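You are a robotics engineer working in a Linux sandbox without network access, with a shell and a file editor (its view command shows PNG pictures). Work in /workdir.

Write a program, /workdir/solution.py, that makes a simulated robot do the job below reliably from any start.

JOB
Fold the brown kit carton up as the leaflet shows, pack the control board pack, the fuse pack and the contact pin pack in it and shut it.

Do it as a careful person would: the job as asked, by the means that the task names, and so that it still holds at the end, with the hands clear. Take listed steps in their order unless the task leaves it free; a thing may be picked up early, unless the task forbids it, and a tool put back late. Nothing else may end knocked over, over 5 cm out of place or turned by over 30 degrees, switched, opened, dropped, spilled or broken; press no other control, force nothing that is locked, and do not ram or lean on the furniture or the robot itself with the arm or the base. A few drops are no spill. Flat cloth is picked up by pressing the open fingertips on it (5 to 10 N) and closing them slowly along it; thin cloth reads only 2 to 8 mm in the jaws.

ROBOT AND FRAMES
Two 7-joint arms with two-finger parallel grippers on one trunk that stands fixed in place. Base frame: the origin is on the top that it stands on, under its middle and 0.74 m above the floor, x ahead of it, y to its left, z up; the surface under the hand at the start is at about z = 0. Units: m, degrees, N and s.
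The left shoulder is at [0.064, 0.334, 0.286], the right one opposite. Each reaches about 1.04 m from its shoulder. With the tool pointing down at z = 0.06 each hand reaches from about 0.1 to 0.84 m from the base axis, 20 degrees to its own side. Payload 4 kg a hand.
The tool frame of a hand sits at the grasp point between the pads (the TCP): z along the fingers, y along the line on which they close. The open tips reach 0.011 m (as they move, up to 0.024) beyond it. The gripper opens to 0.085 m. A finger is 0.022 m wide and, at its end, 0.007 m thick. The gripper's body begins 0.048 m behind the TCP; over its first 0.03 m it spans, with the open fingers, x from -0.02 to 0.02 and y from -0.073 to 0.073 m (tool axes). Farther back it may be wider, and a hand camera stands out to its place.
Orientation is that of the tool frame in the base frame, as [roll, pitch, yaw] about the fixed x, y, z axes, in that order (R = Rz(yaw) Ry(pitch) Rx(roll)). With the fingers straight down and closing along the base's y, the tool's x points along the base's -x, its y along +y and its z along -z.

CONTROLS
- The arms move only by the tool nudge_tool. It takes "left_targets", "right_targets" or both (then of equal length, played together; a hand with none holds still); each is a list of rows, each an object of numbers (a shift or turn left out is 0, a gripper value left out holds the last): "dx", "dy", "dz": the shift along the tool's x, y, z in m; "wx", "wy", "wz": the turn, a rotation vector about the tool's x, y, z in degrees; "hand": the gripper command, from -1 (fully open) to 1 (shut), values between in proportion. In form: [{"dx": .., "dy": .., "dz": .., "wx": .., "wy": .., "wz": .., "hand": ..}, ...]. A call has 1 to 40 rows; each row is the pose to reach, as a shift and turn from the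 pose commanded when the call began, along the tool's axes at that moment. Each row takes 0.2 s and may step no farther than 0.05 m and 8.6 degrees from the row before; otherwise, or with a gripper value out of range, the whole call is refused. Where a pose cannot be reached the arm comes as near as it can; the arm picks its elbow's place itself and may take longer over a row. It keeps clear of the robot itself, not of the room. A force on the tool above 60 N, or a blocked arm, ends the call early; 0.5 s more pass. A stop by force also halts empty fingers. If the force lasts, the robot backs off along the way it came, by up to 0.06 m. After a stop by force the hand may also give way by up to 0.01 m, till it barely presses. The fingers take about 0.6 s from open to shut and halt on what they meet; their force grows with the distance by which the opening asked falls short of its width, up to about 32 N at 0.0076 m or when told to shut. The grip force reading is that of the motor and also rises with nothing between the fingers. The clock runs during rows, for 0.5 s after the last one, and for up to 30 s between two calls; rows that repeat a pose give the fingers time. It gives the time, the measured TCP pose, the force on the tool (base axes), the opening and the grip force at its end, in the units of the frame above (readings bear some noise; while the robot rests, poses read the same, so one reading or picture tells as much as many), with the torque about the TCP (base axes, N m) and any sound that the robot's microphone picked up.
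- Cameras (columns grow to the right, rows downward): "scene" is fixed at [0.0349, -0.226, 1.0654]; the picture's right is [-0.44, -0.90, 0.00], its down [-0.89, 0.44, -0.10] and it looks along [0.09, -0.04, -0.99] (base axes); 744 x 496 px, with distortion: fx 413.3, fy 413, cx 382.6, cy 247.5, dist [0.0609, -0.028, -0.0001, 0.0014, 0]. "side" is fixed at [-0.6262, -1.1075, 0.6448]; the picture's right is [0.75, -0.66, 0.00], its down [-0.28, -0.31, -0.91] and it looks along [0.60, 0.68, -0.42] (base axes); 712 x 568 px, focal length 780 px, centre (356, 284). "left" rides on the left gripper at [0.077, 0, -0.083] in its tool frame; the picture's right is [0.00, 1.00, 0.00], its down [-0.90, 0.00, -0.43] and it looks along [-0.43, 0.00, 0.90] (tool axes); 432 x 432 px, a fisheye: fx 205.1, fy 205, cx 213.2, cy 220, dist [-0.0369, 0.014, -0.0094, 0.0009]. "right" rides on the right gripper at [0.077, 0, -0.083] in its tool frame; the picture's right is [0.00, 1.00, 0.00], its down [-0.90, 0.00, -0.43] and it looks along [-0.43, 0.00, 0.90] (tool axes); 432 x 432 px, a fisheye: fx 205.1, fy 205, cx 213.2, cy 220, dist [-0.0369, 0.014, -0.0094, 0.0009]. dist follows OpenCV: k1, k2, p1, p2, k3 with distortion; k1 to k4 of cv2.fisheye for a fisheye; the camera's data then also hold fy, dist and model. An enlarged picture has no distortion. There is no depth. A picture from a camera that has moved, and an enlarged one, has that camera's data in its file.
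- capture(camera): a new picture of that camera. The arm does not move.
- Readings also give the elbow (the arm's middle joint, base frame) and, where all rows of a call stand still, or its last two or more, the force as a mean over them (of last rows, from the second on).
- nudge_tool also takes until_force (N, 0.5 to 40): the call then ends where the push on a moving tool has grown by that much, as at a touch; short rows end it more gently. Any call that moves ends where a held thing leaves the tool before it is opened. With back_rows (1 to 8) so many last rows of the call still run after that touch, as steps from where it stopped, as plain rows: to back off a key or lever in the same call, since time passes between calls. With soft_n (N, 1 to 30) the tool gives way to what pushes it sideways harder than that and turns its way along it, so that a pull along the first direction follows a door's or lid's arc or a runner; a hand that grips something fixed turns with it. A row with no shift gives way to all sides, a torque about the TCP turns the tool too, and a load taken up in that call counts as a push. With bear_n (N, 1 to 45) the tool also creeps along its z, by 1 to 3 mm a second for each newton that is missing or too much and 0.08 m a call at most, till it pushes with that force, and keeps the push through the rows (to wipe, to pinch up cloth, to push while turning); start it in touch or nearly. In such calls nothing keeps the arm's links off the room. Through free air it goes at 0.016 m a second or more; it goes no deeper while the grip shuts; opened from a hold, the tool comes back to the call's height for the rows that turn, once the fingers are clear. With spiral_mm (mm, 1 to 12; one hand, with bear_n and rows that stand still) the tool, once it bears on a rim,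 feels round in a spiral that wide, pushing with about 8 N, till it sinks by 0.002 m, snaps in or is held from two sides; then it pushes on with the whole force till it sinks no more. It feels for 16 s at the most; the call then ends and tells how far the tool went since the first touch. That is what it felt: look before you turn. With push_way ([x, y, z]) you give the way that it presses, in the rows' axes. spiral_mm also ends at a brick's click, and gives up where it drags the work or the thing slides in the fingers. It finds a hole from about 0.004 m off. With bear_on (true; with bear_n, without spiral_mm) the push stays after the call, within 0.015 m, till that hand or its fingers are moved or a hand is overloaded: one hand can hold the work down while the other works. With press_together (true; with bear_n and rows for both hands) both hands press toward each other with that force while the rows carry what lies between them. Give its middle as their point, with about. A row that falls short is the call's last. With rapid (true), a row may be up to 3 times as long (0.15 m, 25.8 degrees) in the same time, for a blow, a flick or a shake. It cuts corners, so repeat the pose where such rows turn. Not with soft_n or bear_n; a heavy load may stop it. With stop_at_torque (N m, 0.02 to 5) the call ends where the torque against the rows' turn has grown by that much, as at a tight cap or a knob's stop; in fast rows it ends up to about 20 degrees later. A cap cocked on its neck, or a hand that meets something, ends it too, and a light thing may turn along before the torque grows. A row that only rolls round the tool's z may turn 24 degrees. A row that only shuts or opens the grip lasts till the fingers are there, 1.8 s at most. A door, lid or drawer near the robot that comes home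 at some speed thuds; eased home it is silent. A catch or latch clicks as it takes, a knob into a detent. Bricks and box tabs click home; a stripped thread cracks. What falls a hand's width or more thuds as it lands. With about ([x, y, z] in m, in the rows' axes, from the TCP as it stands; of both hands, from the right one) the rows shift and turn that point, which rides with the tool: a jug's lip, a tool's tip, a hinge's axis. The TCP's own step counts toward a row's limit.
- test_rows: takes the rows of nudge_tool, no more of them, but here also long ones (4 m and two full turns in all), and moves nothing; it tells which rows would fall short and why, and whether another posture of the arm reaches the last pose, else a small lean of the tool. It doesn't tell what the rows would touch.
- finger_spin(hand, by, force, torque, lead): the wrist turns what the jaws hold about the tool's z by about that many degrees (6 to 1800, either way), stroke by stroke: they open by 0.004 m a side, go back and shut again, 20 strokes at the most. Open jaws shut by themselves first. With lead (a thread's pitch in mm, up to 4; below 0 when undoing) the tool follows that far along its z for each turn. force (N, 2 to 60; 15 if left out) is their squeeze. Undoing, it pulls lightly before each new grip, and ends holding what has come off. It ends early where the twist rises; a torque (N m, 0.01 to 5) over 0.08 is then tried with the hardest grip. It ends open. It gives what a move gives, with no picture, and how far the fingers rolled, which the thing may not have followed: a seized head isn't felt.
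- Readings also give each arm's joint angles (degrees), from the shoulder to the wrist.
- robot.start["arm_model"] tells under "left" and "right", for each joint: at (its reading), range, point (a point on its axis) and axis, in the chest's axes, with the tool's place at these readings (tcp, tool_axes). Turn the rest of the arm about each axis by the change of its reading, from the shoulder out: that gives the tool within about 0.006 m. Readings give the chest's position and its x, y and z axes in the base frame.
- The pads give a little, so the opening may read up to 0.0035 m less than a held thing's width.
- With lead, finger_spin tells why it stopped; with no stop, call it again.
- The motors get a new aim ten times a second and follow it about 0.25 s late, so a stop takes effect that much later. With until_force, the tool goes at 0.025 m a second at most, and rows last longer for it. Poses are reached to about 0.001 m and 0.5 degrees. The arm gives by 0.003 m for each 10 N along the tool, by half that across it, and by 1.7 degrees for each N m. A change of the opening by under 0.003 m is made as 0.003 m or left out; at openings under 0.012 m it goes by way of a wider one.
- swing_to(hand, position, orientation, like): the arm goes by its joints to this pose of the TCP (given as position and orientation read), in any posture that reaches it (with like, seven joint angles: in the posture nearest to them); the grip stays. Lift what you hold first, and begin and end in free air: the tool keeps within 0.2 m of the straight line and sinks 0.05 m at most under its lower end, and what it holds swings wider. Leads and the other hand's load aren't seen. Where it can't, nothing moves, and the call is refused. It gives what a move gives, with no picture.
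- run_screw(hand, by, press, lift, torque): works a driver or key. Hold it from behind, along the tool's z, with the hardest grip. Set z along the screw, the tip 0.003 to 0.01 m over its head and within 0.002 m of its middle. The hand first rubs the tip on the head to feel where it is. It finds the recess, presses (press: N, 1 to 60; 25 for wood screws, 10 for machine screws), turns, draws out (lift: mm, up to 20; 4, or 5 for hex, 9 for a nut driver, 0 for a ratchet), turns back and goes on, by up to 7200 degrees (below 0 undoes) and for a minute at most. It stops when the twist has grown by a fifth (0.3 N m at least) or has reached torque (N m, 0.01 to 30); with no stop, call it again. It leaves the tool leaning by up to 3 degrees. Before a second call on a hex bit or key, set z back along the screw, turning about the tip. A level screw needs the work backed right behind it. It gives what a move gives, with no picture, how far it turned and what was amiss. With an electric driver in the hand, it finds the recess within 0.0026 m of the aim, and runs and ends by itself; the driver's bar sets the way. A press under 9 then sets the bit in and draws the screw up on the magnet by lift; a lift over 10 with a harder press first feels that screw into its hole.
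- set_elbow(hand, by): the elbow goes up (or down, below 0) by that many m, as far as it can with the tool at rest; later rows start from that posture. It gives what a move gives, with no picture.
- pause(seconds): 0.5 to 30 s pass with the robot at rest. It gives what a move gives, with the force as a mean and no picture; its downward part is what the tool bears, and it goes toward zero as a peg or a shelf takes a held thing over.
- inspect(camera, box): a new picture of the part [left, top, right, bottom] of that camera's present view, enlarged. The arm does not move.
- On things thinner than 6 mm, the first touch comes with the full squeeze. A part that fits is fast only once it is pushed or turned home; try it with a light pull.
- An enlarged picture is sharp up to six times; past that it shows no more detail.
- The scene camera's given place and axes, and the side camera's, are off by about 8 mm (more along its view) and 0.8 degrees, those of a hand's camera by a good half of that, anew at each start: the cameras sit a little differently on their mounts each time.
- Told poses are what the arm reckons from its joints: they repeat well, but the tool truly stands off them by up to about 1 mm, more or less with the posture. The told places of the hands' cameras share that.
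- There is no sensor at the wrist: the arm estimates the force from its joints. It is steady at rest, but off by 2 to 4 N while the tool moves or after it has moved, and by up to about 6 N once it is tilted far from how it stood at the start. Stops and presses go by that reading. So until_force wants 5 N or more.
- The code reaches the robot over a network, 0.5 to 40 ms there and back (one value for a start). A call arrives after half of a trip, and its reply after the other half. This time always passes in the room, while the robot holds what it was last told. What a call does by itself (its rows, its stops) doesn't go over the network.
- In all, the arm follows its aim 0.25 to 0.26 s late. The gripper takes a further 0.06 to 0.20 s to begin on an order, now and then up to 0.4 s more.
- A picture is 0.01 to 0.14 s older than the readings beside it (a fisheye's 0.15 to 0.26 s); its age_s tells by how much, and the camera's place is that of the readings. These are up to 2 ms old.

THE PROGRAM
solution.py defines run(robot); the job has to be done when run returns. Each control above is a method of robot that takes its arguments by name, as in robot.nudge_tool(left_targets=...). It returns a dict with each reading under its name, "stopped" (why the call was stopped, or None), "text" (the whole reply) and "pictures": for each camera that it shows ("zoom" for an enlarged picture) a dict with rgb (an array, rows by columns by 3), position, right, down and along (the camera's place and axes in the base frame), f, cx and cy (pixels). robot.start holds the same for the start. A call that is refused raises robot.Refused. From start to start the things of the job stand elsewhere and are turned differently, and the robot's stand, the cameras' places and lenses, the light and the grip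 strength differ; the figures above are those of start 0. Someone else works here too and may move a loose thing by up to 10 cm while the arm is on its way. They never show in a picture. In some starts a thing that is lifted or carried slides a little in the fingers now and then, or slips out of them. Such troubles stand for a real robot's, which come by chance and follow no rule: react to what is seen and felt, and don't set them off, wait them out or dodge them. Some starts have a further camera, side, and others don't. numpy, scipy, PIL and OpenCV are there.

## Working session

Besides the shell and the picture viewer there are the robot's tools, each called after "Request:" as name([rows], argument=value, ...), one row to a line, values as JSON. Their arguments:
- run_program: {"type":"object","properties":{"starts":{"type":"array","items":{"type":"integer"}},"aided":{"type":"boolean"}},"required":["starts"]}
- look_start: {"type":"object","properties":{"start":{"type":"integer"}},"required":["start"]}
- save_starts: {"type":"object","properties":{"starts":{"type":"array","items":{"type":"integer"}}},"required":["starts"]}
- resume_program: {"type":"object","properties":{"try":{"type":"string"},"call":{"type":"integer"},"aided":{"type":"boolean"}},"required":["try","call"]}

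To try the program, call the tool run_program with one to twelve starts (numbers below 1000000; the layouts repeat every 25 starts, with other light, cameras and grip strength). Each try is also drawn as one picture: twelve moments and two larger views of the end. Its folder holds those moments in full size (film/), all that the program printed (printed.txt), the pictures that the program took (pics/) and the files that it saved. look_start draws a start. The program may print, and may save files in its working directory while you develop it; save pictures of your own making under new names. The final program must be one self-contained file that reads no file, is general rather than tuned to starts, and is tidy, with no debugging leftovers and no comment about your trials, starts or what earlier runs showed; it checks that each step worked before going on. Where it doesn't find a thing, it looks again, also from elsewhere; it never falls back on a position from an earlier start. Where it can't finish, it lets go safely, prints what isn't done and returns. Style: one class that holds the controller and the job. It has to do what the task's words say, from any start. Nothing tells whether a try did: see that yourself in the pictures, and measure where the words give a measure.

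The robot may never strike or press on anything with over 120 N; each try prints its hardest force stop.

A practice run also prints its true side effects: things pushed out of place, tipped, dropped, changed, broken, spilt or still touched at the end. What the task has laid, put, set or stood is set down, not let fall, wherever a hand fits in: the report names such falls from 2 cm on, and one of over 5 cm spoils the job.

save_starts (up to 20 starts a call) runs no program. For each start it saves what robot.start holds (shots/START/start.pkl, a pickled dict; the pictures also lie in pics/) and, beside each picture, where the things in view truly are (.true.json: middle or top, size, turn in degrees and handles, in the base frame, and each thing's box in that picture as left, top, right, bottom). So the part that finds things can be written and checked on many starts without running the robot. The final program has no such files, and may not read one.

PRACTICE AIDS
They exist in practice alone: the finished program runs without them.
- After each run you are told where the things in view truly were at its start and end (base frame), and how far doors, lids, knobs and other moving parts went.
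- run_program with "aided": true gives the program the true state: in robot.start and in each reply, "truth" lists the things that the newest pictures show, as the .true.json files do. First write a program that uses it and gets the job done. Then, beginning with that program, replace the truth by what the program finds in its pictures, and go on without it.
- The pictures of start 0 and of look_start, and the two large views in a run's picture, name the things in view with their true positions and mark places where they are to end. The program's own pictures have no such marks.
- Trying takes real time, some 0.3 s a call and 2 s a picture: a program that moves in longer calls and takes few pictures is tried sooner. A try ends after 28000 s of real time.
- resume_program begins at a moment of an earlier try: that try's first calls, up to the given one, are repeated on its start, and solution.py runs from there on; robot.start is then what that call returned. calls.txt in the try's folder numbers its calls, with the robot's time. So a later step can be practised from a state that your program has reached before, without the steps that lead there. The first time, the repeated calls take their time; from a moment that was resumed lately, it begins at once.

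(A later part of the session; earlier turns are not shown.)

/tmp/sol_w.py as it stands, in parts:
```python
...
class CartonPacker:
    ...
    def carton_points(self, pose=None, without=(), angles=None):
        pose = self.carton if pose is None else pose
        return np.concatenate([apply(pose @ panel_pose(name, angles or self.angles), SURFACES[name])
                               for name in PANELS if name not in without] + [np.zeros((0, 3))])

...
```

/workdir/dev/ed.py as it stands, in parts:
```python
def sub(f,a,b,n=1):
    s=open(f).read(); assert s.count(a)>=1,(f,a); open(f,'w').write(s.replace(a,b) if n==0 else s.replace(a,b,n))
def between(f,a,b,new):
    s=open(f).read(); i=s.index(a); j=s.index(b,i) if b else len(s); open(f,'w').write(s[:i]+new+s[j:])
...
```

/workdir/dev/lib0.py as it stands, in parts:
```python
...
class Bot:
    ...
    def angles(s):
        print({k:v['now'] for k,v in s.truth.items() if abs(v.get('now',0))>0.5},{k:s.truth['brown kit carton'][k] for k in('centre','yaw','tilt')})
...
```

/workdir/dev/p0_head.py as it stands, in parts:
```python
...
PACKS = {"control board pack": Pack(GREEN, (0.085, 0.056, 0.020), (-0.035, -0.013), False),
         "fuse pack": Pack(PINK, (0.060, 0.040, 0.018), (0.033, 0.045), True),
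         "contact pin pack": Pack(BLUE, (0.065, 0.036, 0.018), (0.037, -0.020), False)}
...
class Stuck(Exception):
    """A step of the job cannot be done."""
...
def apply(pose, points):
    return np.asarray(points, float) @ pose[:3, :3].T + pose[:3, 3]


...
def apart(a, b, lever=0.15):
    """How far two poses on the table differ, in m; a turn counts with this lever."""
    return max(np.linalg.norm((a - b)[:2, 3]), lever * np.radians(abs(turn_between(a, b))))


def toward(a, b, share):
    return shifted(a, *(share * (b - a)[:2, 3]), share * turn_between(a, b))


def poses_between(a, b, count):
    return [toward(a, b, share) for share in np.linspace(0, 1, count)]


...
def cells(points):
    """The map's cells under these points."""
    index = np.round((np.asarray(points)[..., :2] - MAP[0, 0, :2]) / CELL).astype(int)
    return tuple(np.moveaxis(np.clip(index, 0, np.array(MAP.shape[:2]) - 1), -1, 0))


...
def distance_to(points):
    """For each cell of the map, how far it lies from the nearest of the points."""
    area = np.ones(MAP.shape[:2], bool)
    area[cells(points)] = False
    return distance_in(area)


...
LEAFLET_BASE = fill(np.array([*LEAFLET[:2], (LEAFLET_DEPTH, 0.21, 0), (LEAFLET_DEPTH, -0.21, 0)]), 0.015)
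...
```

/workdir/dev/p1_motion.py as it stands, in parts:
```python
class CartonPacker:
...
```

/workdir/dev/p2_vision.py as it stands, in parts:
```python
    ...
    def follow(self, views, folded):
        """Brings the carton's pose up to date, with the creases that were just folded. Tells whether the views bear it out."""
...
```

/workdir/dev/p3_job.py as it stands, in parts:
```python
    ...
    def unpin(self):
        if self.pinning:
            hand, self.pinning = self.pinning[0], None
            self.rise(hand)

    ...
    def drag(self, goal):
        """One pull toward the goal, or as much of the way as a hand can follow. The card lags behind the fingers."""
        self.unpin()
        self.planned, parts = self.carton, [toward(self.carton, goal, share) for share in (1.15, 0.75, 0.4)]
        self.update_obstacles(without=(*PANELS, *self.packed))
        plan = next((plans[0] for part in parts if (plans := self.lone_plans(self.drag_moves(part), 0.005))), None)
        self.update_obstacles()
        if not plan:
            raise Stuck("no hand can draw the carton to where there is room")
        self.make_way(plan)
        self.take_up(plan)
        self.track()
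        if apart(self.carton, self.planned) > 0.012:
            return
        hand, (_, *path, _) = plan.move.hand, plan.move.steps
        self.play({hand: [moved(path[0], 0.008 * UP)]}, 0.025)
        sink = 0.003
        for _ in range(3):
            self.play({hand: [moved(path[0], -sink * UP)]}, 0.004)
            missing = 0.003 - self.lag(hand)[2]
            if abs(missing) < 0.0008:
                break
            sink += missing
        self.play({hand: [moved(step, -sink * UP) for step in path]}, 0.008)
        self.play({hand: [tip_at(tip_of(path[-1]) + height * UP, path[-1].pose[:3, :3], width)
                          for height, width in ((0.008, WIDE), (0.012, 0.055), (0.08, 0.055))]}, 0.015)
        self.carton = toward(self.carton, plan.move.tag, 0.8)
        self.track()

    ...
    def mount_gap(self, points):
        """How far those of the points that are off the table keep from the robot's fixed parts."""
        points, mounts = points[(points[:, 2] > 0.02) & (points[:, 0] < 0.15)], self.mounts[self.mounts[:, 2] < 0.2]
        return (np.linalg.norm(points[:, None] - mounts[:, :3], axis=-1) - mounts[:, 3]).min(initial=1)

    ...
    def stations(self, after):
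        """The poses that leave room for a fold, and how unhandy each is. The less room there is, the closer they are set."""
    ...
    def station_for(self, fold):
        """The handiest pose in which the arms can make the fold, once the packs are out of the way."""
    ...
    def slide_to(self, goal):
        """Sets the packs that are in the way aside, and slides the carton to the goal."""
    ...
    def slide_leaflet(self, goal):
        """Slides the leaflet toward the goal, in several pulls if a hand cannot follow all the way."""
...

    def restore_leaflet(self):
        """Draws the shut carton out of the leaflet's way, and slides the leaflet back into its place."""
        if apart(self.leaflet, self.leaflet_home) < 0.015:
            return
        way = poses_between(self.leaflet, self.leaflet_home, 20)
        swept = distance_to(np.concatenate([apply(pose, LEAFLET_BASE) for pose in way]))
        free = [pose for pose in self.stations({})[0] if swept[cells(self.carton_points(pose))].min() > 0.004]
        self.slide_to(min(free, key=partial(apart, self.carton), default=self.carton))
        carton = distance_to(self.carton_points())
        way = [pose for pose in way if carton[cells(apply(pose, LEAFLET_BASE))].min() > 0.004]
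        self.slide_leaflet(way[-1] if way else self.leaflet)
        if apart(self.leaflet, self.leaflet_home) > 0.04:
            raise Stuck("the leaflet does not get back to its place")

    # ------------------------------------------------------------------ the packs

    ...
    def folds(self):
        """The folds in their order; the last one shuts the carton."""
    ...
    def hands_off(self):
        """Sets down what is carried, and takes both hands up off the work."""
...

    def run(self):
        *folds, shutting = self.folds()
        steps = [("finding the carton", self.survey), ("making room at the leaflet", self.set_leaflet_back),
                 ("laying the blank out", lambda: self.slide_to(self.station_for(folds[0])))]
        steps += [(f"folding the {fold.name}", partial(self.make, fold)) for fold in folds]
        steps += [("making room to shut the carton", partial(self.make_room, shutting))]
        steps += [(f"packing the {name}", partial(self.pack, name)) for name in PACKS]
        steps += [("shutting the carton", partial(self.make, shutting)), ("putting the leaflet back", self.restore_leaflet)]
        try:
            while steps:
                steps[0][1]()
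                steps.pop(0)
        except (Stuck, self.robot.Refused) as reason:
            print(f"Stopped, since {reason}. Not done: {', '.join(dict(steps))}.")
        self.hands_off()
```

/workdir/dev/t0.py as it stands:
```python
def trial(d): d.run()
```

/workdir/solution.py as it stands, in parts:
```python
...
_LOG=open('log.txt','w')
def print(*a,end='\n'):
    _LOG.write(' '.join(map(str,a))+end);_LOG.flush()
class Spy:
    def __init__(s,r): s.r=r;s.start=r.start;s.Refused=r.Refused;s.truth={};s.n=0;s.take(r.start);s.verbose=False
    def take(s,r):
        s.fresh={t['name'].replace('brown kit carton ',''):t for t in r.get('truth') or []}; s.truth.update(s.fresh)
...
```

View /workdir/runs/004_start18/pics/001_zoom.png

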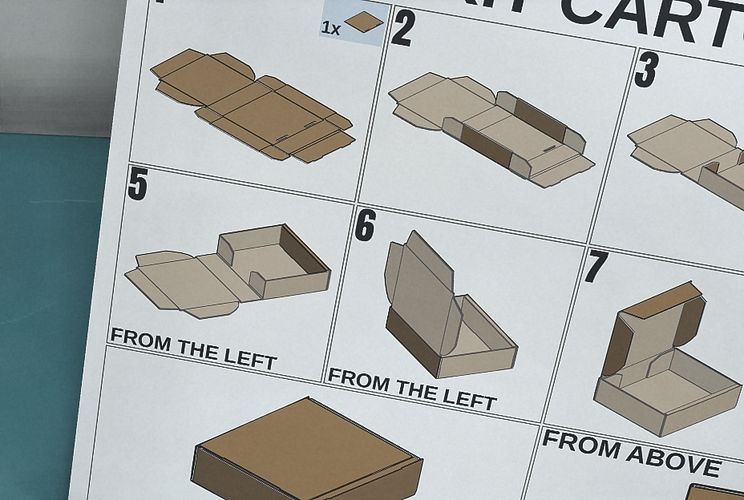

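```bash
cd /workdir/dev; cat > /tmp/e.py <<'E'
from ed import *
between(J,"    def restore_leaflet(self):","    # ------------------------------------------------------------------ the packs",'''    def set_carton_clear(self):
        """Draws the shut carton away from the robot's fixed parts, and out of the leaflet's way back."""
        swept = distance_to(np.concatenate([apply(pose, LEAFLET_BASE) for pose in poses_between(self.leaflet, self.leaflet_home, 20)]))

        def room(pose):
            points = self.carton_points(pose)
            return min(swept[cells(points)].min() + 0.012, self.mount_gap(points))

        if room(self.carton) < 0.014:
            self.slide_to(min(self.stations({})[0], default=self.carton,
                              key=lambda pose: apart(pose, self.carton) + 30 * max(0.0, 0.022 - room(pose))))

    def restore_leaflet(self):
        """Slides the leaflet back into its place, or as near to it as the carton allows."""
        if apart(self.leaflet, self.leaflet_home) > 0.015:
            carton = distance_to(self.carton_points())
            way = [pose for pose in poses_between(self.leaflet, self.leaflet_home, 20) if carton[cells(apply(pose, LEAFLET_BASE))].min() > 0.004]
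            self.slide_leaflet(way[-1] if way else self.leaflet)
        if apart(self.leaflet, self.leaflet_home) > 0.04:
            raise Stuck("the leaflet does not get back to its place")

''')
sub(J,'''        """One pull toward the goal, or as much of the way as a hand can follow. The card lags behind the fingers."""
        self.unpin()
        self.planned, parts = self.carton, [toward(self.carton, goal, share) for share in (1.15, 0.75, 0.4)]
''','''        """One pull toward the goal, or as much of the way as a hand can follow. The open blank lags behind the fingers."""
        self.unpin()
        self.planned, parts = self.carton, [toward(self.carton, goal, share) for share in (1 if self.angles["lid"] > 80 else 1.15, 0.75, 0.4)]
''')
sub(J,'''partial(self.make, shutting)), ("putting the leaflet back", self.restore_leaflet)]''','''partial(self.make, shutting)), ("setting the carton clear", self.set_carton_clear),
                  ("putting the leaflet back", self.restore_leaflet)]''')
E
cat ed.py; PYTHONPATH=. python3 /tmp/e.py; grep -n "def set_carton_clear" -A 26 p3_job.py | head -40; cat fake.py
```

```text
def sub(f,a,b,n=1):
    s=open(f).read(); assert s.count(a)>=1,(f,a); open(f,'w').write(s.replace(a,b) if n==0 else s.replace(a,b,n))
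def between(f,a,b,new):
    s=open(f).read(); i=s.index(a); j=s.index(b,i) if b else len(s); open(f,'w').write(s[:i]+new+s[j:])
H,M,V,J,D=['/workdir/dev/'+f for f in('p0_head.py','p1_motion.py','p2_vision.py','p3_job.py','foot_dev.py')]
657:    def set_carton_clear(self):
658-        """Draws the shut carton away from the robot's fixed parts, and out of the leaflet's way back."""
659-        swept = distance_to(np.concatenate([apply(pose, LEAFLET_BASE) for pose in poses_between(self.leaflet, self.leaflet_home, 20)]))
660-
661-        def room(pose):
662-            points = self.carton_points(pose)
663-            return min(swept[cells(points)].min() + 0.012, self.mount_gap(points))
664-
665-        if room(self.carton) < 0.014:
666-            self.slide_to(min(self.stations({})[0], default=self.carton,
667-                              key=lambda pose: apart(pose, self.carton) + 30 * max(0.0, 0.022 - room(pose))))
668-
669-    def restore_leaflet(self):
670-        """Slides the leaflet back into its place, or as near to it as the carton allows."""
671-        if apart(self.leaflet, self.leaflet_home) > 0.015:
672-            carton = distance_to(self.carton_points())
673-            way = [pose for pose in poses_between(self.leaflet, self.leaflet_home, 20) if carton[cells(apply(pose, LEAFLET_BASE))].min() > 0.004]
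674-            self.slide_leaflet(way[-1] if way else self.leaflet)
675-        if apart(self.leaflet, self.leaflet_home) > 0.04:
676-            raise Stuck("the leaflet does not get back to its place")
677-
678-    # ------------------------------------------------------------------ the packs
679-
680-    def grasp_moves(self, name, poses, grips, spare):
681-        """A hand comes down round a pack that lies at one of the poses (pose, cost)."""
682-        moves = []
683-        for (pose, cost), grip in product(poses, grips):
# offline stand-in: kinematics only, for checking the planner
import sys,os; sys.path.insert(0,'/workdir/dev'); os.chdir('/tmp')
from common import *
src=open(os.environ.get('SOL','/workdir/solution.py')).read(); G={}; exec(compile(src,'solution.py','exec'),G); globals().update({k:v for k,v in G.items() if k not in('print','project','run')})
import builtins; G['print']=builtins.print
class Fake:
    class Refused(Exception): pass
    def __init__(s,i):
        s.start=start(i); s.T=truth(i); s.start['truth']=s.tr(); s.k=CartonPacker(s); s.q={h:s.k.joints(h) for h in HANDS}; s.cmd={h:s.k.aim[h].pose for h in HANDS}; s.w={h:.085 for h in HANDS}; s.t=0
    def tr(s): return [dict(t) for t in s.T.values()]
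    def reply(s,text=''):
        r=dict(stopped=None,text=text,time=s.t,truth=s.tr(),pictures=s.start['pictures'])
        for h in HANDS:
            T=s.cmd[h].copy(); low=tip_of(Step(T,s.w[h]))[2]+tip_corner(T[:3,:3],-UP)[2]
            if low<-0.004: T[2,3]+=0.003-low
            r.update({h+'_position':T[:3,3].tolist(),h+'_orientation':Rotation.from_matrix(T[:3,:3]).as_euler('xyz',degrees=True).tolist(),h+'_force':[0,0,0],h+'_grip_width':s.w[h],h+'_joint angles':np.degrees(s.q[h]).round(1).tolist()})
        return r
    def nudge_tool(s,**a):
        text=''
        for h in HANDS:
            C=s.cmd[h]
            for r in a.get(h+'_targets',[]):
                T=C@frame(Rotation.from_rotvec([r['wx'],r['wy'],r['wz']],degrees=True).as_matrix(),[r['dx'],r['dy'],r['dz']])
                q,m=s.k.inverse(h,s.q[h][None],T[None],4); s.q[h]=q[0]; s.cmd[h]=T; s.w[h]=(1-r['hand'])/2*WIDE
                if m[0]>0.003: text='out of reach'; break
        s.t+=0.5+0.2*max(len(a.get(h+'_targets',[])) for h in HANDS)
        return s.reply(text)
    def swing_to(s,hand,position,orientation,like):
        s.t+=0.7+np.abs(np.radians(like)-s.q[hand]).max(); s.q[hand]=np.radians(like); s.cmd[hand]=s.k.forward(hand,s.q[hand])[0]; return s.reply()
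    def capture(s,**a): return s.reply()
    inspect=pause=capture
class FakeDev(G['Dev']):
    def lag(s,h):
        f=sys._getframe(1); n=f.f_code.co_name; L=f.f_locals
        return (L['depth']*UP*.9 if 'early' in L else .006*UP) if n=='pin' else (L['wanted']*L['out'] if 'wanted' in L else .003*UP) if n=='lift' else .003*UP if n=='drag' else np.zeros(3)
    def measured(s,h):
        m=super().measured(h); f=sys._getframe(1)
        return Step(m.pose,m.width+.008) if f.f_code.co_name in('pick','holds') else m
    def note(s,r): s.state=r; s.sounds.append('click'); return r
    def zoom(s,*a): pass
    def save(s): pass
    def look(s,*c): return []
    def track(s,*a,**k): s.update_obstacles()
    def track_leaflet(s,last):
        s.leaflet=toward(s.leaflet,last,min(1,0.014/max(1e-6,np.linalg.norm((last-s.leaflet)[:2,3])))); s.update_obstacles(); print('leaflet',s.leaflet[:2,3].round(3))
    def find_pack(s,n,v): return True
    def find_leaflet(s,*a): return (s.leaflet,1) if not a[0] else super().find_leaflet(*a)
    def survey(s):
        T=s.robot.r.T; s.seen=T; s.carton,_=s.true_state(); s.clear_view()
        def put(t): return on_table(*t['centre'][:2],t['yaw'])
        i=s.robot.r.i
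        for j in range(i%25,200,25):
            if os.path.exists('/workdir/shots/%d'%j): T={**truth(j),**T}
        s.packs={n:put(T[n]) for n in PACKS if n in T}
        V=[s.view_of('scene',s.robot.start['pictures']['scene'])]; s.map_table(V)
        cl=[np.zeros((0,3))]; away=np.ones(MAP.shape[:2],bool)
        for n,t in T.items():
            if 'size' not in t or 'carton' in n or n=='inside' or n in PACKS: continue
            x,y,z=t['size']; P=apply(put(t),fill(rectangle(x,y,0.02),0.005)); away[cells(P)]=False
            if n=='leaflet':
                p=on_table(t['centre'][0]+float(os.environ.get('PUSH',0)),t['centre'][1]+float(os.environ.get('PUSHY',0)),float(os.environ.get('YAW',t['yaw']+90))); s.leaflet=s.leaflet_home=shifted(p,*(-.0965*p[:2,0]),0)
                s.wall=(np.array([1.,0,0]),{10:.53,20:.58}.get(i%25,.625))
            else: cl.append(P[::4])
        for x,y in((0,0),(.064,.334),(.064,-.334)): away[np.linalg.norm(MAP[...,:2]-(x,y),axis=-1)<.06]=False
        s.clutter=np.concatenate(cl); s.open=distance_in(away); s.update_obstacles()
        print('start',s.carton[:2,3].round(2),'%.0f'%np.degrees(s.carton[1,0]),'side',np.sign(s.lengthwise[1]),{n.split()[-2]:p[:2,3].round(2).tolist() for n,p in s.packs.items()})
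    def stage(s,plan,pin):
        s.costs=getattr(s,'costs','')+' %s:%.1f'%(''.join(w[0] for w in s.now.split()),plan.cost+(pin.cost if pin else 0))
        if os.environ.get('V'): return super().stage(plan,pin)
        return CartonPacker.stage(s,plan,pin)
    def folds(s):
        F=super().folds()
        if os.environ.get('ORDER'): F=[F[k] for k in (0,2,3,1,4,5)]+F[6:]
        return F
    def shut(s,*a): CartonPacker.shut(s,*a)
    def run(s):
        super().run(); print(getattr(s,'costs',''))
G['Dev']=FakeDev
if __name__=='__main__':
    for i in eval(sys.argv[1]):
        print('-----',i); f=Fake(i); f.i=i; G['run'](f); sys.stdout.flush()
```

```bash
cd /workdir/dev; cat > /tmp/e.py <<'E'
from ed import *
between(J,"    def run(self):",None,'''    def attempt(self, steps):
        """Takes the steps (name, action) in their order; if one fails, tells what is not done. Ends with the hands off."""
        try:
            while steps:
                steps[0][1]()
                steps.pop(0)
        except Exception as reason:
            print(f"Stopped, since {reason}. Not done: {', '.join(dict(steps))}.")
        self.hands_off()

    def run(self):
        *folds, shutting = self.folds()
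        self.attempt([("finding the carton", self.survey), ("making room at the leaflet", self.set_leaflet_back),
                      ("laying the blank out", lambda: self.slide_to(self.station_for(folds[0]))),
                      *((f"folding the {fold.name}", partial(self.make, fold)) for fold in folds),
                      ("making room to shut the carton", partial(self.make_room, shutting)),
                      *((f"packing the {name}", partial(self.pack, name)) for name in PACKS),
                      ("shutting the carton", partial(self.make, shutting)), ("setting the carton clear", self.set_carton_clear)])
        self.attempt([("putting the leaflet back", self.restore_leaflet)])
''')
sub(D,'''    _LOG.write(' '.join(map(str,a))+end);_LOG.flush()
''','''    _LOG.write(' '.join(map(str,a))+end);_LOG.flush()
    if str(a[0]).startswith('Stopped') and not isinstance(_s.exc_info()[1],Stuck):
        import traceback; _LOG.write(traceback.format_exc()); _LOG.flush()
''')
E
PYTHONPATH=. python3 /tmp/e.py
cat > foot_final.py <<'E'


def run(robot):
    CartonPacker(robot).run()
E
cat > mkfinal.sh <<'E'
#!/bin/bash
cd /workdir; cat dev/p0_head.py dev/p1_motion.py dev/p2_vision.py dev/p3_job.py dev/foot_final.py > solution.py; python3 -m py_compile solution.py
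E
chmod +x mkfinal.sh
python3 - <<'E'
s=open('/workdir/dev/fake.py').read()
s=s.replace("super().run(); print(getattr(s,'costs',''))","super().run(); print(getattr(s,'costs','')); print('END carton',s.carton[:2,3].round(3),'mount gap %.3f'%s.mount_gap(s.carton_points()),'leaflet off %.3f'%apart(s.leaflet,s.leaflet_home))")
open('/workdir/dev/fake.py','w').write(s)
E
./mk.sh t0.py; export OMP_NUM_THREADS=1 OPENBLAS_NUM_THREADS=1; (timeout 400 python3 fake.py '[10,8]' > /tmp/f1.txt 2>&1 &); timeout 400 python3 fake.py '[20,22]' > /tmp/f2.txt 2>&1; sleep 10; grep -h -e "-----\|Stopped\|END\|Error\|^leaflet" /tmp/f1.txt /tmp/f2.txt | cut -c1-250
```

```text
----- 10
leaflet [ 0.301 -0.13 ]
leaflet [ 0.309 -0.407]
leaflet [ 0.237 -0.139]
END carton [ 0.124 -0.16 ] mount gap 0.032 leaflet off 0.014
#461 t714 c98 END
----- 8
leaflet [ 0.396 -0.168]
leaflet [ 0.306 -0.184]
END carton [0.196 0.11 ] mount gap 0.062 leaflet off 0.014
#453 t665 c105 END
----- 20
leaflet [ 0.351 -0.144]
leaflet [ 0.358 -0.349]
leaflet [ 0.26  -0.167]
END carton [ 0.139 -0.126] mount gap 0.027 leaflet off 0.014
#481 t720 c110 END
----- 22
leaflet [ 0.375 -0.158]
leaflet [ 0.396 -0.153]
leaflet [ 0.335 -0.167]
leaflet [ 0.316 -0.172]
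END carton [0.196 0.11 ] mount gap 0.062 leaflet off 0.014
#444 t661 c97 END
```

Request:
run_program(starts=[101,103,107,109,112,115,116,117,118,119,123,124], aided=true)

```text
start 101: the program ran to its end; ended at 1158 s after 691 calls; force stops 0; side effects: none; picture: runs/082_start101/film.png
truly, at the start (base frame, m): brown kit carton middle [0.161, 0.152, 0.002], turned 4.0 degrees; control board pack middle [0.086, 0.583, 0.01], turned 41.0 degrees; brown kit carton inside top [0.16, 0.154, 0.003], turned 4.0 degrees; fuse pack middle [0.269, 0.558, 0.009], turned -89.0 degrees; contact pin pack middle [0.149, -0.259, 0.009], turned -54.0 degrees; brown kit carton right front ear middle [0.284, 0.059, 0.002], turned to -0.0 degrees (shut 90.0, open 0.0); brown kit carton right lid wing middle [0.25, 0.359, 0.002], turned to 0.0 degrees (shut 90.0, open 0.0); brown kit carton right side middle [0.276, 0.161, 0.002], turned to 0.0 degrees (shut 90.0, open 0.0); brown kit carton inner wall middle [0.173, -0.003, 0.002], turned to 0.0 degrees (shut 90.0, open 0.0); brown kit carton wall top middle [0.171, 0.024, 0.002], turned to -0.0 degrees (shut 90.0, open 0.0); brown kit carton front wall middle [0.168, 0.051, 0.002], turned to -0.0 degrees (shut 90.0, open 0.0); brown kit carton right back ear middle [0.268, 0.261, 0.002], turned to 0.0 degrees (shut 90.0, open 0.0); brown kit carton lid flap middle [0.138, 0.438, 0.002], turned to 0.0 degrees (shut 90.0, open 0.0); brown kit carton lid middle [0.145, 0.348, 0.002], turned to 0.0 degrees (shut 90.0, open 0.0); brown kit carton left front ear middle [0.053, 0.041, 0.002], turned to -0.0 degrees (shut 90.0, open 0.0); brown kit carton back wall middle [0.153, 0.252, 0.002], turned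 to -0.0 degrees (shut 90.0, open 0.0)
truly, at the end (base frame, m): brown kit carton middle [0.24, 0.153, 0.002], turned 0.0 degrees; control board pack middle [0.205, 0.138, 0.013], turned -91.0 degrees; brown kit carton inside top [0.24, 0.155, 0.003], turned 0.0 degrees; fuse pack middle [0.273, 0.2, 0.012], turned 180.0 degrees; contact pin pack middle [0.277, 0.131, 0.012], turned 90.0 degrees; brown kit carton wall top middle [0.24, 0.08, 0.05], turned to 89.9 degrees (shut 90.0, open 0.0); brown kit carton lid middle [0.24, 0.16, 0.048], turned to 94.0 degrees (shut 90.0, open 0.0); brown kit carton front wall middle [0.24, 0.077, 0.026], turned to 89.4 degrees (shut 90.0, open 0.0); brown kit carton right front ear middle [0.302, 0.08, 0.026], turned to 89.6 degrees (shut 90.0, open 0.0); brown kit carton inner wall middle [0.24, 0.084, 0.026], turned to 89.3 degrees (shut 90.0, open 0.0); brown kit carton lid flap middle [0.24, 0.088, 0.026], turned to 85.7 degrees (shut 90.0, open 0.0); brown kit carton back wall middle [0.241, 0.231, 0.026], turned to 87.5 degrees (shut 90.0, open 0.0); brown kit carton right back ear middle [0.305, 0.227, 0.026], turned to 89.4 degrees (shut 90.0, open 0.0); brown kit carton right lid wing middle [0.327, 0.157, 0.029], turned to 90.3 degrees (shut 90.0, open 0.0); brown kit carton right side middle [0.332, 0.153, 0.026], turned to 89.5 degrees (shut 90.0, open 0.0); brown kit carton left back ear middle [0.176, 0.227, 0.026], turned to 89.4 degrees (shut 90.0, open 0.0)
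truly, parts that move: brown kit carton right front ear turns from 90 (shut) to 0 (open) degrees: -0 at the start, -59.2 to 144.1 on the way, 89.6 at the end; brown kit carton right lid wing turns from 90 (shut) to 0 (open) degrees: 0 at the start, 0 to 162.8 on the way, 90.3 at the end; brown kit carton right side turns from 90 (shut) to 0 (open) degrees: 0 at the start, 0 to 154.9 on the way, 89.5 at the end; brown kit carton inner wall turns from 90 (shut) to 0 (open) degrees: 0 at the start, 0 to 118.3 on the way, 89.3 at the end; brown kit carton wall top turns from 90 (shut) to 0 (open) degrees: -0 at the start, -0 to 91.3 on the way, 89.9 at the end; brown kit carton front wall turns from 90 (shut) to 0 (open) degrees: -0 at the start, -0.7 to 90.6 on the way, 89.4 at the end; brown kit carton right back ear turns from 90 (shut) to 0 (open) degrees: 0 at the start, -59.2 to 146.1 on the way, 89.4 at the end; brown kit carton lid flap turns from 90 (shut) to 0 (open) degrees: 0 at the start, 0 to 104.5 on the way, 85.7 at the end

start 103: the program ran to its end; ended at 844 s after 523 calls; force stops 6, the hardest at 66 N; side effects: none; picture: runs/082_start103/film.png
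truly, at the start (base frame, m): brown kit carton middle [0.081, 0.158, 0.002], turned -11.0 degrees; control board pack middle [0.25, 0.544, 0.01], turned 97.0 degrees; brown kit carton inside top [0.082, 0.159, 0.003], turned -11.0 degrees; fuse pack middle [0.115, 0.582, 0.009], turned 85.0 degrees; contact pin pack middle [0.217, -0.206, 0.009], turned 161.0 degrees; brown kit carton right side middle [0.195, 0.135, 0.002], turned to 0.0 degrees (shut 90.0, open 0.0); brown kit carton right front ear middle [0.175, 0.035, 0.002], turned to -0.0 degrees (shut 90.0, open 0.0); brown kit carton right back ear middle [0.214, 0.233, 0.002], turned to 0.0 degrees (shut 90.0, open 0.0); brown kit carton front wall middle [0.062, 0.059, 0.002], turned to -0.0 degrees (shut 90.0, open 0.0); brown kit carton right lid wing middle [0.223, 0.333, 0.002], turned to 0.0 degrees (shut 90.0, open 0.0); brown kit carton wall top middle [0.056, 0.032, 0.002], turned to -0.0 degrees (shut 90.0, open 0.0); brown kit carton inner wall middle [0.051, 0.005, 0.002], turned to 0.0 degrees (shut 90.0, open 0.0); brown kit carton lid flap middle [0.137, 0.439, 0.002], turned to 0.0 degrees (shut 90.0, open 0.0); brown kit carton back wall middle [0.101, 0.256, 0.002], turned to -0.0 degrees (shut 90.0, open 0.0)
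truly, at the end (base frame, m): brown kit carton middle [0.259, 0.036, 0.002], turned -5.0 degrees; control board pack middle [0.25, 0.544, 0.01], turned 97.0 degrees; brown kit carton inside top [0.259, 0.037, 0.003], turned -5.0 degrees; fuse pack middle [0.115, 0.582, 0.009], turned 85.0 degrees; contact pin pack middle [0.26, 0.69, 0.009], turned -90.0 degrees; brown kit carton wall top middle [0.253, -0.038, 0.05], turned to 83.1 degrees (shut 90.0, open 0.0); brown kit carton inner wall middle [0.253, -0.034, 0.027], turned to 95.9 degrees (shut 90.0, open 0.0); brown kit carton front wall middle [0.252, -0.041, 0.026], turned to 89.4 degrees (shut 90.0, open 0.0); brown kit carton left back ear middle [0.2, 0.117, 0.026], turned to 83.8 degrees (shut 90.0, open 0.0); brown kit carton right back ear middle [0.33, 0.106, 0.026], turned to 84.2 degrees (shut 90.0, open 0.0); brown kit carton back wall middle [0.267, 0.136, 0.002], turned to -0.0 degrees (shut 90.0, open 0.0); brown kit carton left front ear middle [0.19, -0.032, 0.026], turned to 89.6 degrees (shut 90.0, open 0.0); brown kit carton right front ear middle [0.315, -0.043, 0.026], turned to 89.6 degrees (shut 90.0, open 0.0); brown kit carton lid middle [0.275, 0.231, 0.002], turned to 0.0 degrees (shut 90.0, open 0.0); brown kit carton left lid wing middle [0.17, 0.243, 0.002], turned to 0.6 degrees (shut 90.0, open 0.0); brown kit carton left side middle [0.167, 0.043, 0.026], turned to 88.9 degrees (shut 90.0, open 0.0)
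truly, parts that move: brown kit carton right side turns from 90 (shut) to 0 (open) degrees: 0 at the start, 0 to 152.8 on the way, 89 at the end; brown kit carton right front ear turns from 90 (shut) to 0 (open) degrees: -0 at the start, -51.9 to 144.5 on the way, 89.6 at the end; brown kit carton right back ear turns from 90 (shut) to 0 (open) degrees: 0 at the start, -51.8 to 145.8 on the way, 84.2 at the end; brown kit carton front wall turns from 90 (shut) to 0 (open) degrees: -0 at the start, -0.5 to 90.7 on the way, 89.4 at the end; brown kit carton right lid wing turns from 90 (shut) to 0 (open) degrees: 0 at the start, 0 to 0.1 on the way, 0 at the end; brown kit carton wall top turns from 90 (shut) to 0 (open) degrees: -0 at the start, -0 to 85.6 on the way, 83.1 at the end; brown kit carton inner wall turns from 90 (shut) to 0 (open) degrees: 0 at the start, 0 to 118.3 on the way, 95.9 at the end; brown kit carton lid flap turns from 90 (shut) to 0 (open) degrees: 0 at the start, 0 to 0.4 on the way, 0.4 at the end

start 107: the program ran to its end; ended at 1228 s after 746 calls; force stops 0; side effects: none; picture: runs/082_start107/film.png
truly, at the start (base frame, m): brown kit carton middle [0.193, -0.024, 0.002], turned -37.0 degrees; control board pack middle [0.249, 0.299, 0.01], turned -21.0 degrees; brown kit carton inside top [0.194, -0.022, 0.003], turned -37.0 degrees; fuse pack middle [0.076, 0.202, 0.009], turned -173.0 degrees; contact pin pack middle [0.249, -0.275, 0.009], turned -34.0 degrees; brown kit carton right back ear middle [0.346, -0.014, 0.002], turned to 0.0 degrees (shut 90.0, open 0.0); brown kit carton right side middle [0.285, -0.094, 0.002], turned to 0.0 degrees (shut 90.0, open 0.0); brown kit carton lid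 flap middle [0.367, 0.205, 0.002], turned to 0.0 degrees (shut 90.0, open 0.0); brown kit carton right lid wing middle [0.398, 0.071, 0.002], turned to 0.0 degrees (shut 90.0, open 0.0); brown kit carton right front ear middle [0.223, -0.175, 0.002], turned to -0.0 degrees (shut 90.0, open 0.0); brown kit carton back wall middle [0.254, 0.056, 0.002], turned to -0.0 degrees (shut 90.0, open 0.0); brown kit carton lid middle [0.312, 0.132, 0.002], turned to -0.0 degrees (shut 90.0, open 0.0)
truly, at the end (base frame, m): brown kit carton middle [0.245, 0.157, 0.002], turned -1.0 degrees; control board pack middle [0.21, 0.145, 0.013], turned 89.0 degrees; brown kit carton inside top [0.245, 0.159, 0.003], turned -1.0 degrees; fuse pack middle [0.278, 0.204, 0.012], turned -1.0 degrees; contact pin pack middle [0.282, 0.137, 0.012], turned 89.0 degrees; brown kit carton wall top middle [0.243, 0.084, 0.05], turned to 88.2 degrees (shut 90.0, open 0.0); brown kit carton lid middle [0.245, 0.164, 0.048], turned to 93.8 degrees (shut 90.0, open 0.0); brown kit carton front wall middle [0.243, 0.08, 0.026], turned to 89.4 degrees (shut 90.0, open 0.0); brown kit carton right front ear middle [0.306, 0.083, 0.026], turned to 89.6 degrees (shut 90.0, open 0.0); brown kit carton inner wall middle [0.243, 0.087, 0.026], turned to 90.9 degrees (shut 90.0, open 0.0); brown kit carton lid flap middle [0.244, 0.092, 0.027], turned to 85.9 degrees (shut 90.0, open 0.0); brown kit carton back wall middle [0.246, 0.235, 0.026], turned to 87.5 degrees (shut 90.0, open 0.0); brown kit carton right back ear middle [0.311, 0.229, 0.026], turned to 89.4 degrees (shut 90.0, open 0.0); brown kit carton right lid wing middle [0.332, 0.16, 0.03], turned to 89.9 degrees (shut 90.0, open 0.0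); brown kit carton right side middle [0.336, 0.156, 0.026], turned to 89.4 degrees (shut 90.0, open 0.0); brown kit carton left back ear middle [0.181, 0.232, 0.026], turned to 89.4 degrees (shut 90.0, open 0.0)
truly, parts that move: brown kit carton right back ear turns from 90 (shut) to 0 (open) degrees: 0 at the start, -50.7 to 145.8 on the way, 89.4 at the end; brown kit carton right side turns from 90 (shut) to 0 (open) degrees: 0 at the start, 0 to 152.5 on the way, 89.4 at the end; brown kit carton lid flap turns from 90 (shut) to 0 (open) degrees: 0 at the start, 0 to 105.7 on the way, 85.9 at the end; brown kit carton right lid wing turns from 90 (shut) to 0 (open) degrees: 0 at the start, 0 to 161.5 on the way, 89.9 at the end; brown kit carton right front ear turns from 90 (shut) to 0 (open) degrees: -0 at the start, -50.8 to 146.5 on the way, 89.6 at the end; brown kit carton back wall turns from 90 (shut) to 0 (open) degrees: -0 at the start, -4.3 to 90.5 on the way, 87.5 at the end; brown kit carton lid turns from 90 (shut) to 0 (open) degrees: -0 at the start, -0.6 to 93.8 on the way, 93.8 at the end; brown kit carton left lid wing turns from 90 (shut) to 0 (open) degrees: 0 at the start, 0 to 162.3 on the way, 95.3 at the end

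start 109: the program ran to its end; ended at 1130 s after 680 calls; force stops 0; side effects: none; picture: runs/082_start109/film.png
truly, at the start (base frame, m): brown kit carton middle [0.247, -0.14, 0.002], turned 1.0 degrees; control board pack middle [0.272, 0.276, 0.01], turned 76.0 degrees; brown kit carton inside top [0.247, -0.138, 0.003], turned 1.0 degrees; fuse pack middle [0.078, 0.138, 0.009], turned -92.0 degrees; contact pin pack middle [0.254, -0.38, 0.009], turned -10.0 degrees; brown kit carton right lid wing middle [0.348, 0.062, 0.002], turned to 0.0 degrees (shut 90.0, open 0.0); brown kit carton right back ear middle [0.36, -0.037, 0.002], turned to 0.0 degrees (shut 90.0, open 0.0); brown kit carton right front ear middle [0.365, -0.24, 0.002], turned to -0.0 degrees (shut 90.0, open 0.0); brown kit carton right side middle [0.363, -0.137, 0.002], turned to 0.0 degrees (shut 90.0, open 0.0); brown kit carton lid middle [0.242, 0.056, 0.002], turned to 0.0 degrees (shut 90.0, open 0.0); brown kit carton lid flap middle [0.24, 0.147, 0.002], turned to 0.0 degrees (shut 90.0, open 0.0); brown kit carton back wall middle [0.245, -0.039, 0.002], turned to -0.0 degrees (shut 90.0, open 0.0); brown kit carton inner wall middle [0.251, -0.295, 0.002], turned to 0.0 degrees (shut 90.0, open 0.0); brown kit carton wall top middle [0.25, -0.268, 0.002], turned to -0.0 degrees (shut 90.0, open 0.0); brown kit carton front wall middle [0.25, -0.241, 0.002], turned to -0.0 degrees (shut 90.0, open 0.0)
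truly, at the end (base frame, m): brown kit carton middle [0.245, -0.009, 0.002], turned -1.0 degrees; control board pack middle [0.21, -0.024, 0.013], turned 89.0 degrees; brown kit carton inside top [0.245, -0.007, 0.003], turned -1.0 degrees; fuse pack middle [0.28, 0.034, 0.012], turned 179.0 degrees; contact pin pack middle [0.283, -0.032, 0.012], turned 89.0 degrees; brown kit carton wall top middle [0.244, -0.083, 0.05], turned to 90.3 degrees (shut 90.0, open 0.0); brown kit carton lid middle [0.246, -0.002, 0.048], turned to 93.8 degrees (shut 90.0, open 0.0); brown kit carton right front ear middle [0.306, -0.084, 0.026], turned to 89.6 degrees (shut 90.0, open 0.0); brown kit carton front wall middle [0.244, -0.086, 0.026], turned to 89.4 degrees (shut 90.0, open 0.0); brown kit carton back wall middle [0.247, 0.069, 0.026], turned to 87.5 degrees (shut 90.0, open 0.0); brown kit carton inner wall middle [0.244, -0.079, 0.026], turned to 88.9 degrees (shut 90.0, open 0.0); brown kit carton lid flap middle [0.244, -0.074, 0.027], turned to 85.9 degrees (shut 90.0, open 0.0); brown kit carton right back ear middle [0.312, 0.063, 0.026], turned to 89.4 degrees (shut 90.0, open 0.0); brown kit carton right lid wing middle [0.332, -0.006, 0.03], turned to 90.1 degrees (shut 90.0, open 0.0); brown kit carton left back ear middle [0.182, 0.066, 0.026], turned to 89.4 degrees (shut 90.0, open 0.0); brown kit carton right side middle [0.337, -0.011, 0.026], turned to 89.4 degrees (shut 90.0, open 0.0)
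truly, parts that move: brown kit carton right lid wing turns from 90 (shut) to 0 (open) degrees: 0 at the start, 0 to 162.3 on the way, 90.1 at the end; brown kit carton right back ear turns from 90 (shut) to 0 (open) degrees: 0 at the start, -38.6 to 145.1 on the way, 89.4 at the end; brown kit carton right front ear turns from 90 (shut) to 0 (open) degrees: -0 at the start, -38.7 to 144.4 on the way, 89.6 at the end; brown kit carton right side turns from 90 (shut) to 0 (open) degrees: 0 at the start, 0 to 149.3 on the way, 89.4 at the end; brown kit carton lid turns from 90 (shut) to 0 (open) degrees: 0 at the start, -0.7 to 93.8 on the way, 93.8 at the end; brown kit carton lid flap turns from 90 (shut) to 0 (open) degrees: 0 at the start, 0 to 106.4 on the way, 85.9 at the end; brown kit carton back wall turns from 90 (shut) to 0 (open) degrees: -0 at the start, -4.3 to 90.5 on the way, 87.5 at the end; brown kit carton inner wall turns from 90 (shut) to 0 (open) degrees: 0 at the start, 0 to 110.7 on the way, 88.9 at the end

start 112: the program ran to its end; ended at 1431 s after 890 calls; force stops 0; side effects: none; picture: runs/082_start112/film.png
truly, at the start (base frame, m): brown kit carton middle [0.135, 0.155, 0.002], turned 9.0 degrees; control board pack middle [-0.009, 0.59, 0.01], turned -82.0 degrees; brown kit carton inside top [0.134, 0.157, 0.003], turned 9.0 degrees; fuse pack middle [0.202, 0.519, 0.009], turned -4.0 degrees; contact pin pack middle [0.232, -0.235, 0.009], turned -180.0 degrees; brown kit carton right front ear middle [0.265, 0.073, 0.002], turned to -0.0 degrees (shut 90.0, open 0.0); brown kit carton right side middle [0.249, 0.174, 0.002], turned to 0.0 degrees (shut 90.0, open 0.0); brown kit carton inner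 wall middle [0.16, 0.002, 0.002], turned to 0.0 degrees (shut 90.0, open 0.0); brown kit carton wall top middle [0.156, 0.028, 0.002], turned to -0.0 degrees (shut 90.0, open 0.0); brown kit carton front wall middle [0.151, 0.055, 0.002], turned to -0.0 degrees (shut 90.0, open 0.0); brown kit carton right back ear middle [0.232, 0.273, 0.002], turned to 0.0 degrees (shut 90.0, open 0.0); brown kit carton back wall middle [0.118, 0.254, 0.002], turned to -0.0 degrees (shut 90.0, open 0.0); brown kit carton right lid wing middle [0.206, 0.369, 0.002], turned to 0.0 degrees (shut 90.0, open 0.0); brown kit carton left front ear middle [0.037, 0.035, 0.002], turned to -0.0 degrees (shut 90.0, open 0.0)
truly, at the end (base frame, m): brown kit carton middle [0.227, 0.156, 0.002], turned -1.0 degrees; control board pack middle [0.192, 0.145, 0.013], turned 89.0 degrees; brown kit carton inside top [0.227, 0.158, 0.003], turned -1.0 degrees; fuse pack middle [0.261, 0.2, 0.012], turned -1.0 degrees; contact pin pack middle [0.266, 0.136, 0.012], turned -91.0 degrees; brown kit carton wall top middle [0.226, 0.083, 0.05], turned to 90.0 degrees (shut 90.0, open 0.0); brown kit carton lid middle [0.227, 0.163, 0.048], turned to 94.0 degrees (shut 90.0, open 0.0); brown kit carton front wall middle [0.226, 0.08, 0.026], turned to 89.4 degrees (shut 90.0, open 0.0); brown kit carton right front ear middle [0.288, 0.082, 0.026], turned to 89.6 degrees (shut 90.0, open 0.0); brown kit carton inner wall middle [0.226, 0.087, 0.026], turned to 89.2 degrees (shut 90.0, open 0.0); brown kit carton lid flap middle [0.226, 0.091, 0.026], turned to 85.7 degrees (shut 90.0, open 0.0); brown kit carton back wall middle [0.228, 0.234, 0.026], turned to 87.5 degrees (shut 90.0, open 0.0);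 brown kit carton right back ear middle [0.293, 0.229, 0.026], turned to 89.4 degrees (shut 90.0, open 0.0); brown kit carton right lid wing middle [0.314, 0.16, 0.029], turned to 90.0 degrees (shut 90.0, open 0.0); brown kit carton left back ear middle [0.163, 0.231, 0.026], turned to 89.4 degrees (shut 90.0, open 0.0); brown kit carton right side middle [0.319, 0.155, 0.026], turned to 89.5 degrees (shut 90.0, open 0.0)
truly, parts that move: brown kit carton right front ear turns from 90 (shut) to 0 (open) degrees: -0 at the start, -56.3 to 144.9 on the way, 89.6 at the end; brown kit carton right side turns from 90 (shut) to 0 (open) degrees: 0 at the start, 0 to 154 on the way, 89.5 at the end; brown kit carton inner wall turns from 90 (shut) to 0 (open) degrees: 0 at the start, 0 to 116.3 on the way, 89.2 at the end; brown kit carton wall top turns from 90 (shut) to 0 (open) degrees: -0 at the start, -0 to 91.1 on the way, 90 at the end; brown kit carton front wall turns from 90 (shut) to 0 (open) degrees: -0 at the start, -3.7 to 90.6 on the way, 89.4 at the end; brown kit carton right back ear turns from 90 (shut) to 0 (open) degrees: 0 at the start, -56.2 to 144.7 on the way, 89.4 at the end; brown kit carton back wall turns from 90 (shut) to 0 (open) degrees: -0 at the start, -4.7 to 90.5 on the way, 87.5 at the end; brown kit carton right lid wing turns from 90 (shut) to 0 (open) degrees: 0 at the start, 0 to 163.3 on the way, 90 at the end

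start 115: the program ran to its end; ended at 1261 s after 776 calls; force stops 0; side effects: none; picture: runs/082_start115/film.png
truly, at the start (base frame, m): brown kit carton middle [0.126, 0.147, 0.002], turned -4.0 degrees; control board pack middle [-0.014, 0.607, 0.01], turned -58.0 degrees; brown kit carton inside top [0.127, 0.148, 0.003], turned -4.0 degrees; fuse pack middle [0.195, 0.646, 0.009], turned 156.0 degrees; contact pin pack middle [0.024, -0.116, 0.009], turned -30.0 degrees; brown kit carton right front ear middle [0.234, 0.036, 0.002], turned to -0.0 degrees (shut 90.0, open 0.0); brown kit carton right side middle [0.242, 0.138, 0.002], turned to 0.0 degrees (shut 90.0, open 0.0); brown kit carton right back ear middle [0.249, 0.238, 0.002], turned to 0.0 degrees (shut 90.0, open 0.0); brown kit carton front wall middle [0.119, 0.046, 0.002], turned to -0.0 degrees (shut 90.0, open 0.0); brown kit carton wall top middle [0.117, 0.019, 0.002], turned to -0.0 degrees (shut 90.0, open 0.0); brown kit carton inner wall middle [0.115, -0.008, 0.002], turned to 0.0 degrees (shut 90.0, open 0.0)
truly, at the end (base frame, m): brown kit carton middle [0.245, 0.158, 0.002], turned -1.0 degrees; control board pack middle [0.21, 0.146, 0.013], turned 89.0 degrees; brown kit carton inside top [0.245, 0.159, 0.003], turned -1.0 degrees; fuse pack middle [0.281, 0.202, 0.012], turned -1.0 degrees; contact pin pack middle [0.285, 0.137, 0.012], turned 89.0 degrees; brown kit carton wall top middle [0.244, 0.084, 0.05], turned to 86.7 degrees (shut 90.0, open 0.0); brown kit carton lid middle [0.245, 0.165, 0.048], turned to 93.9 degrees (shut 90.0, open 0.0); brown kit carton front wall middle [0.244, 0.081, 0.026], turned to 89.4 degrees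 (shut 90.0, open 0.0); brown kit carton right front ear middle [0.307, 0.083, 0.026], turned to 89.6 degrees (shut 90.0, open 0.0); brown kit carton inner wall middle [0.245, 0.088, 0.026], turned to 92.5 degrees (shut 90.0, open 0.0); brown kit carton back wall middle [0.246, 0.235, 0.026], turned to 87.5 degrees (shut 90.0, open 0.0); brown kit carton lid flap middle [0.245, 0.092, 0.026], turned to 85.8 degrees (shut 90.0, open 0.0); brown kit carton right back ear middle [0.311, 0.23, 0.026], turned to 89.5 degrees (shut 90.0, open 0.0); brown kit carton right lid wing middle [0.332, 0.161, 0.029], turned to 91.1 degrees (shut 90.0, open 0.0); brown kit carton left back ear middle [0.182, 0.232, 0.026], turned to 89.4 degrees (shut 90.0, open 0.0); brown kit carton right side middle [0.337, 0.156, 0.026], turned to 89.5 degrees (shut 90.0, open 0.0)
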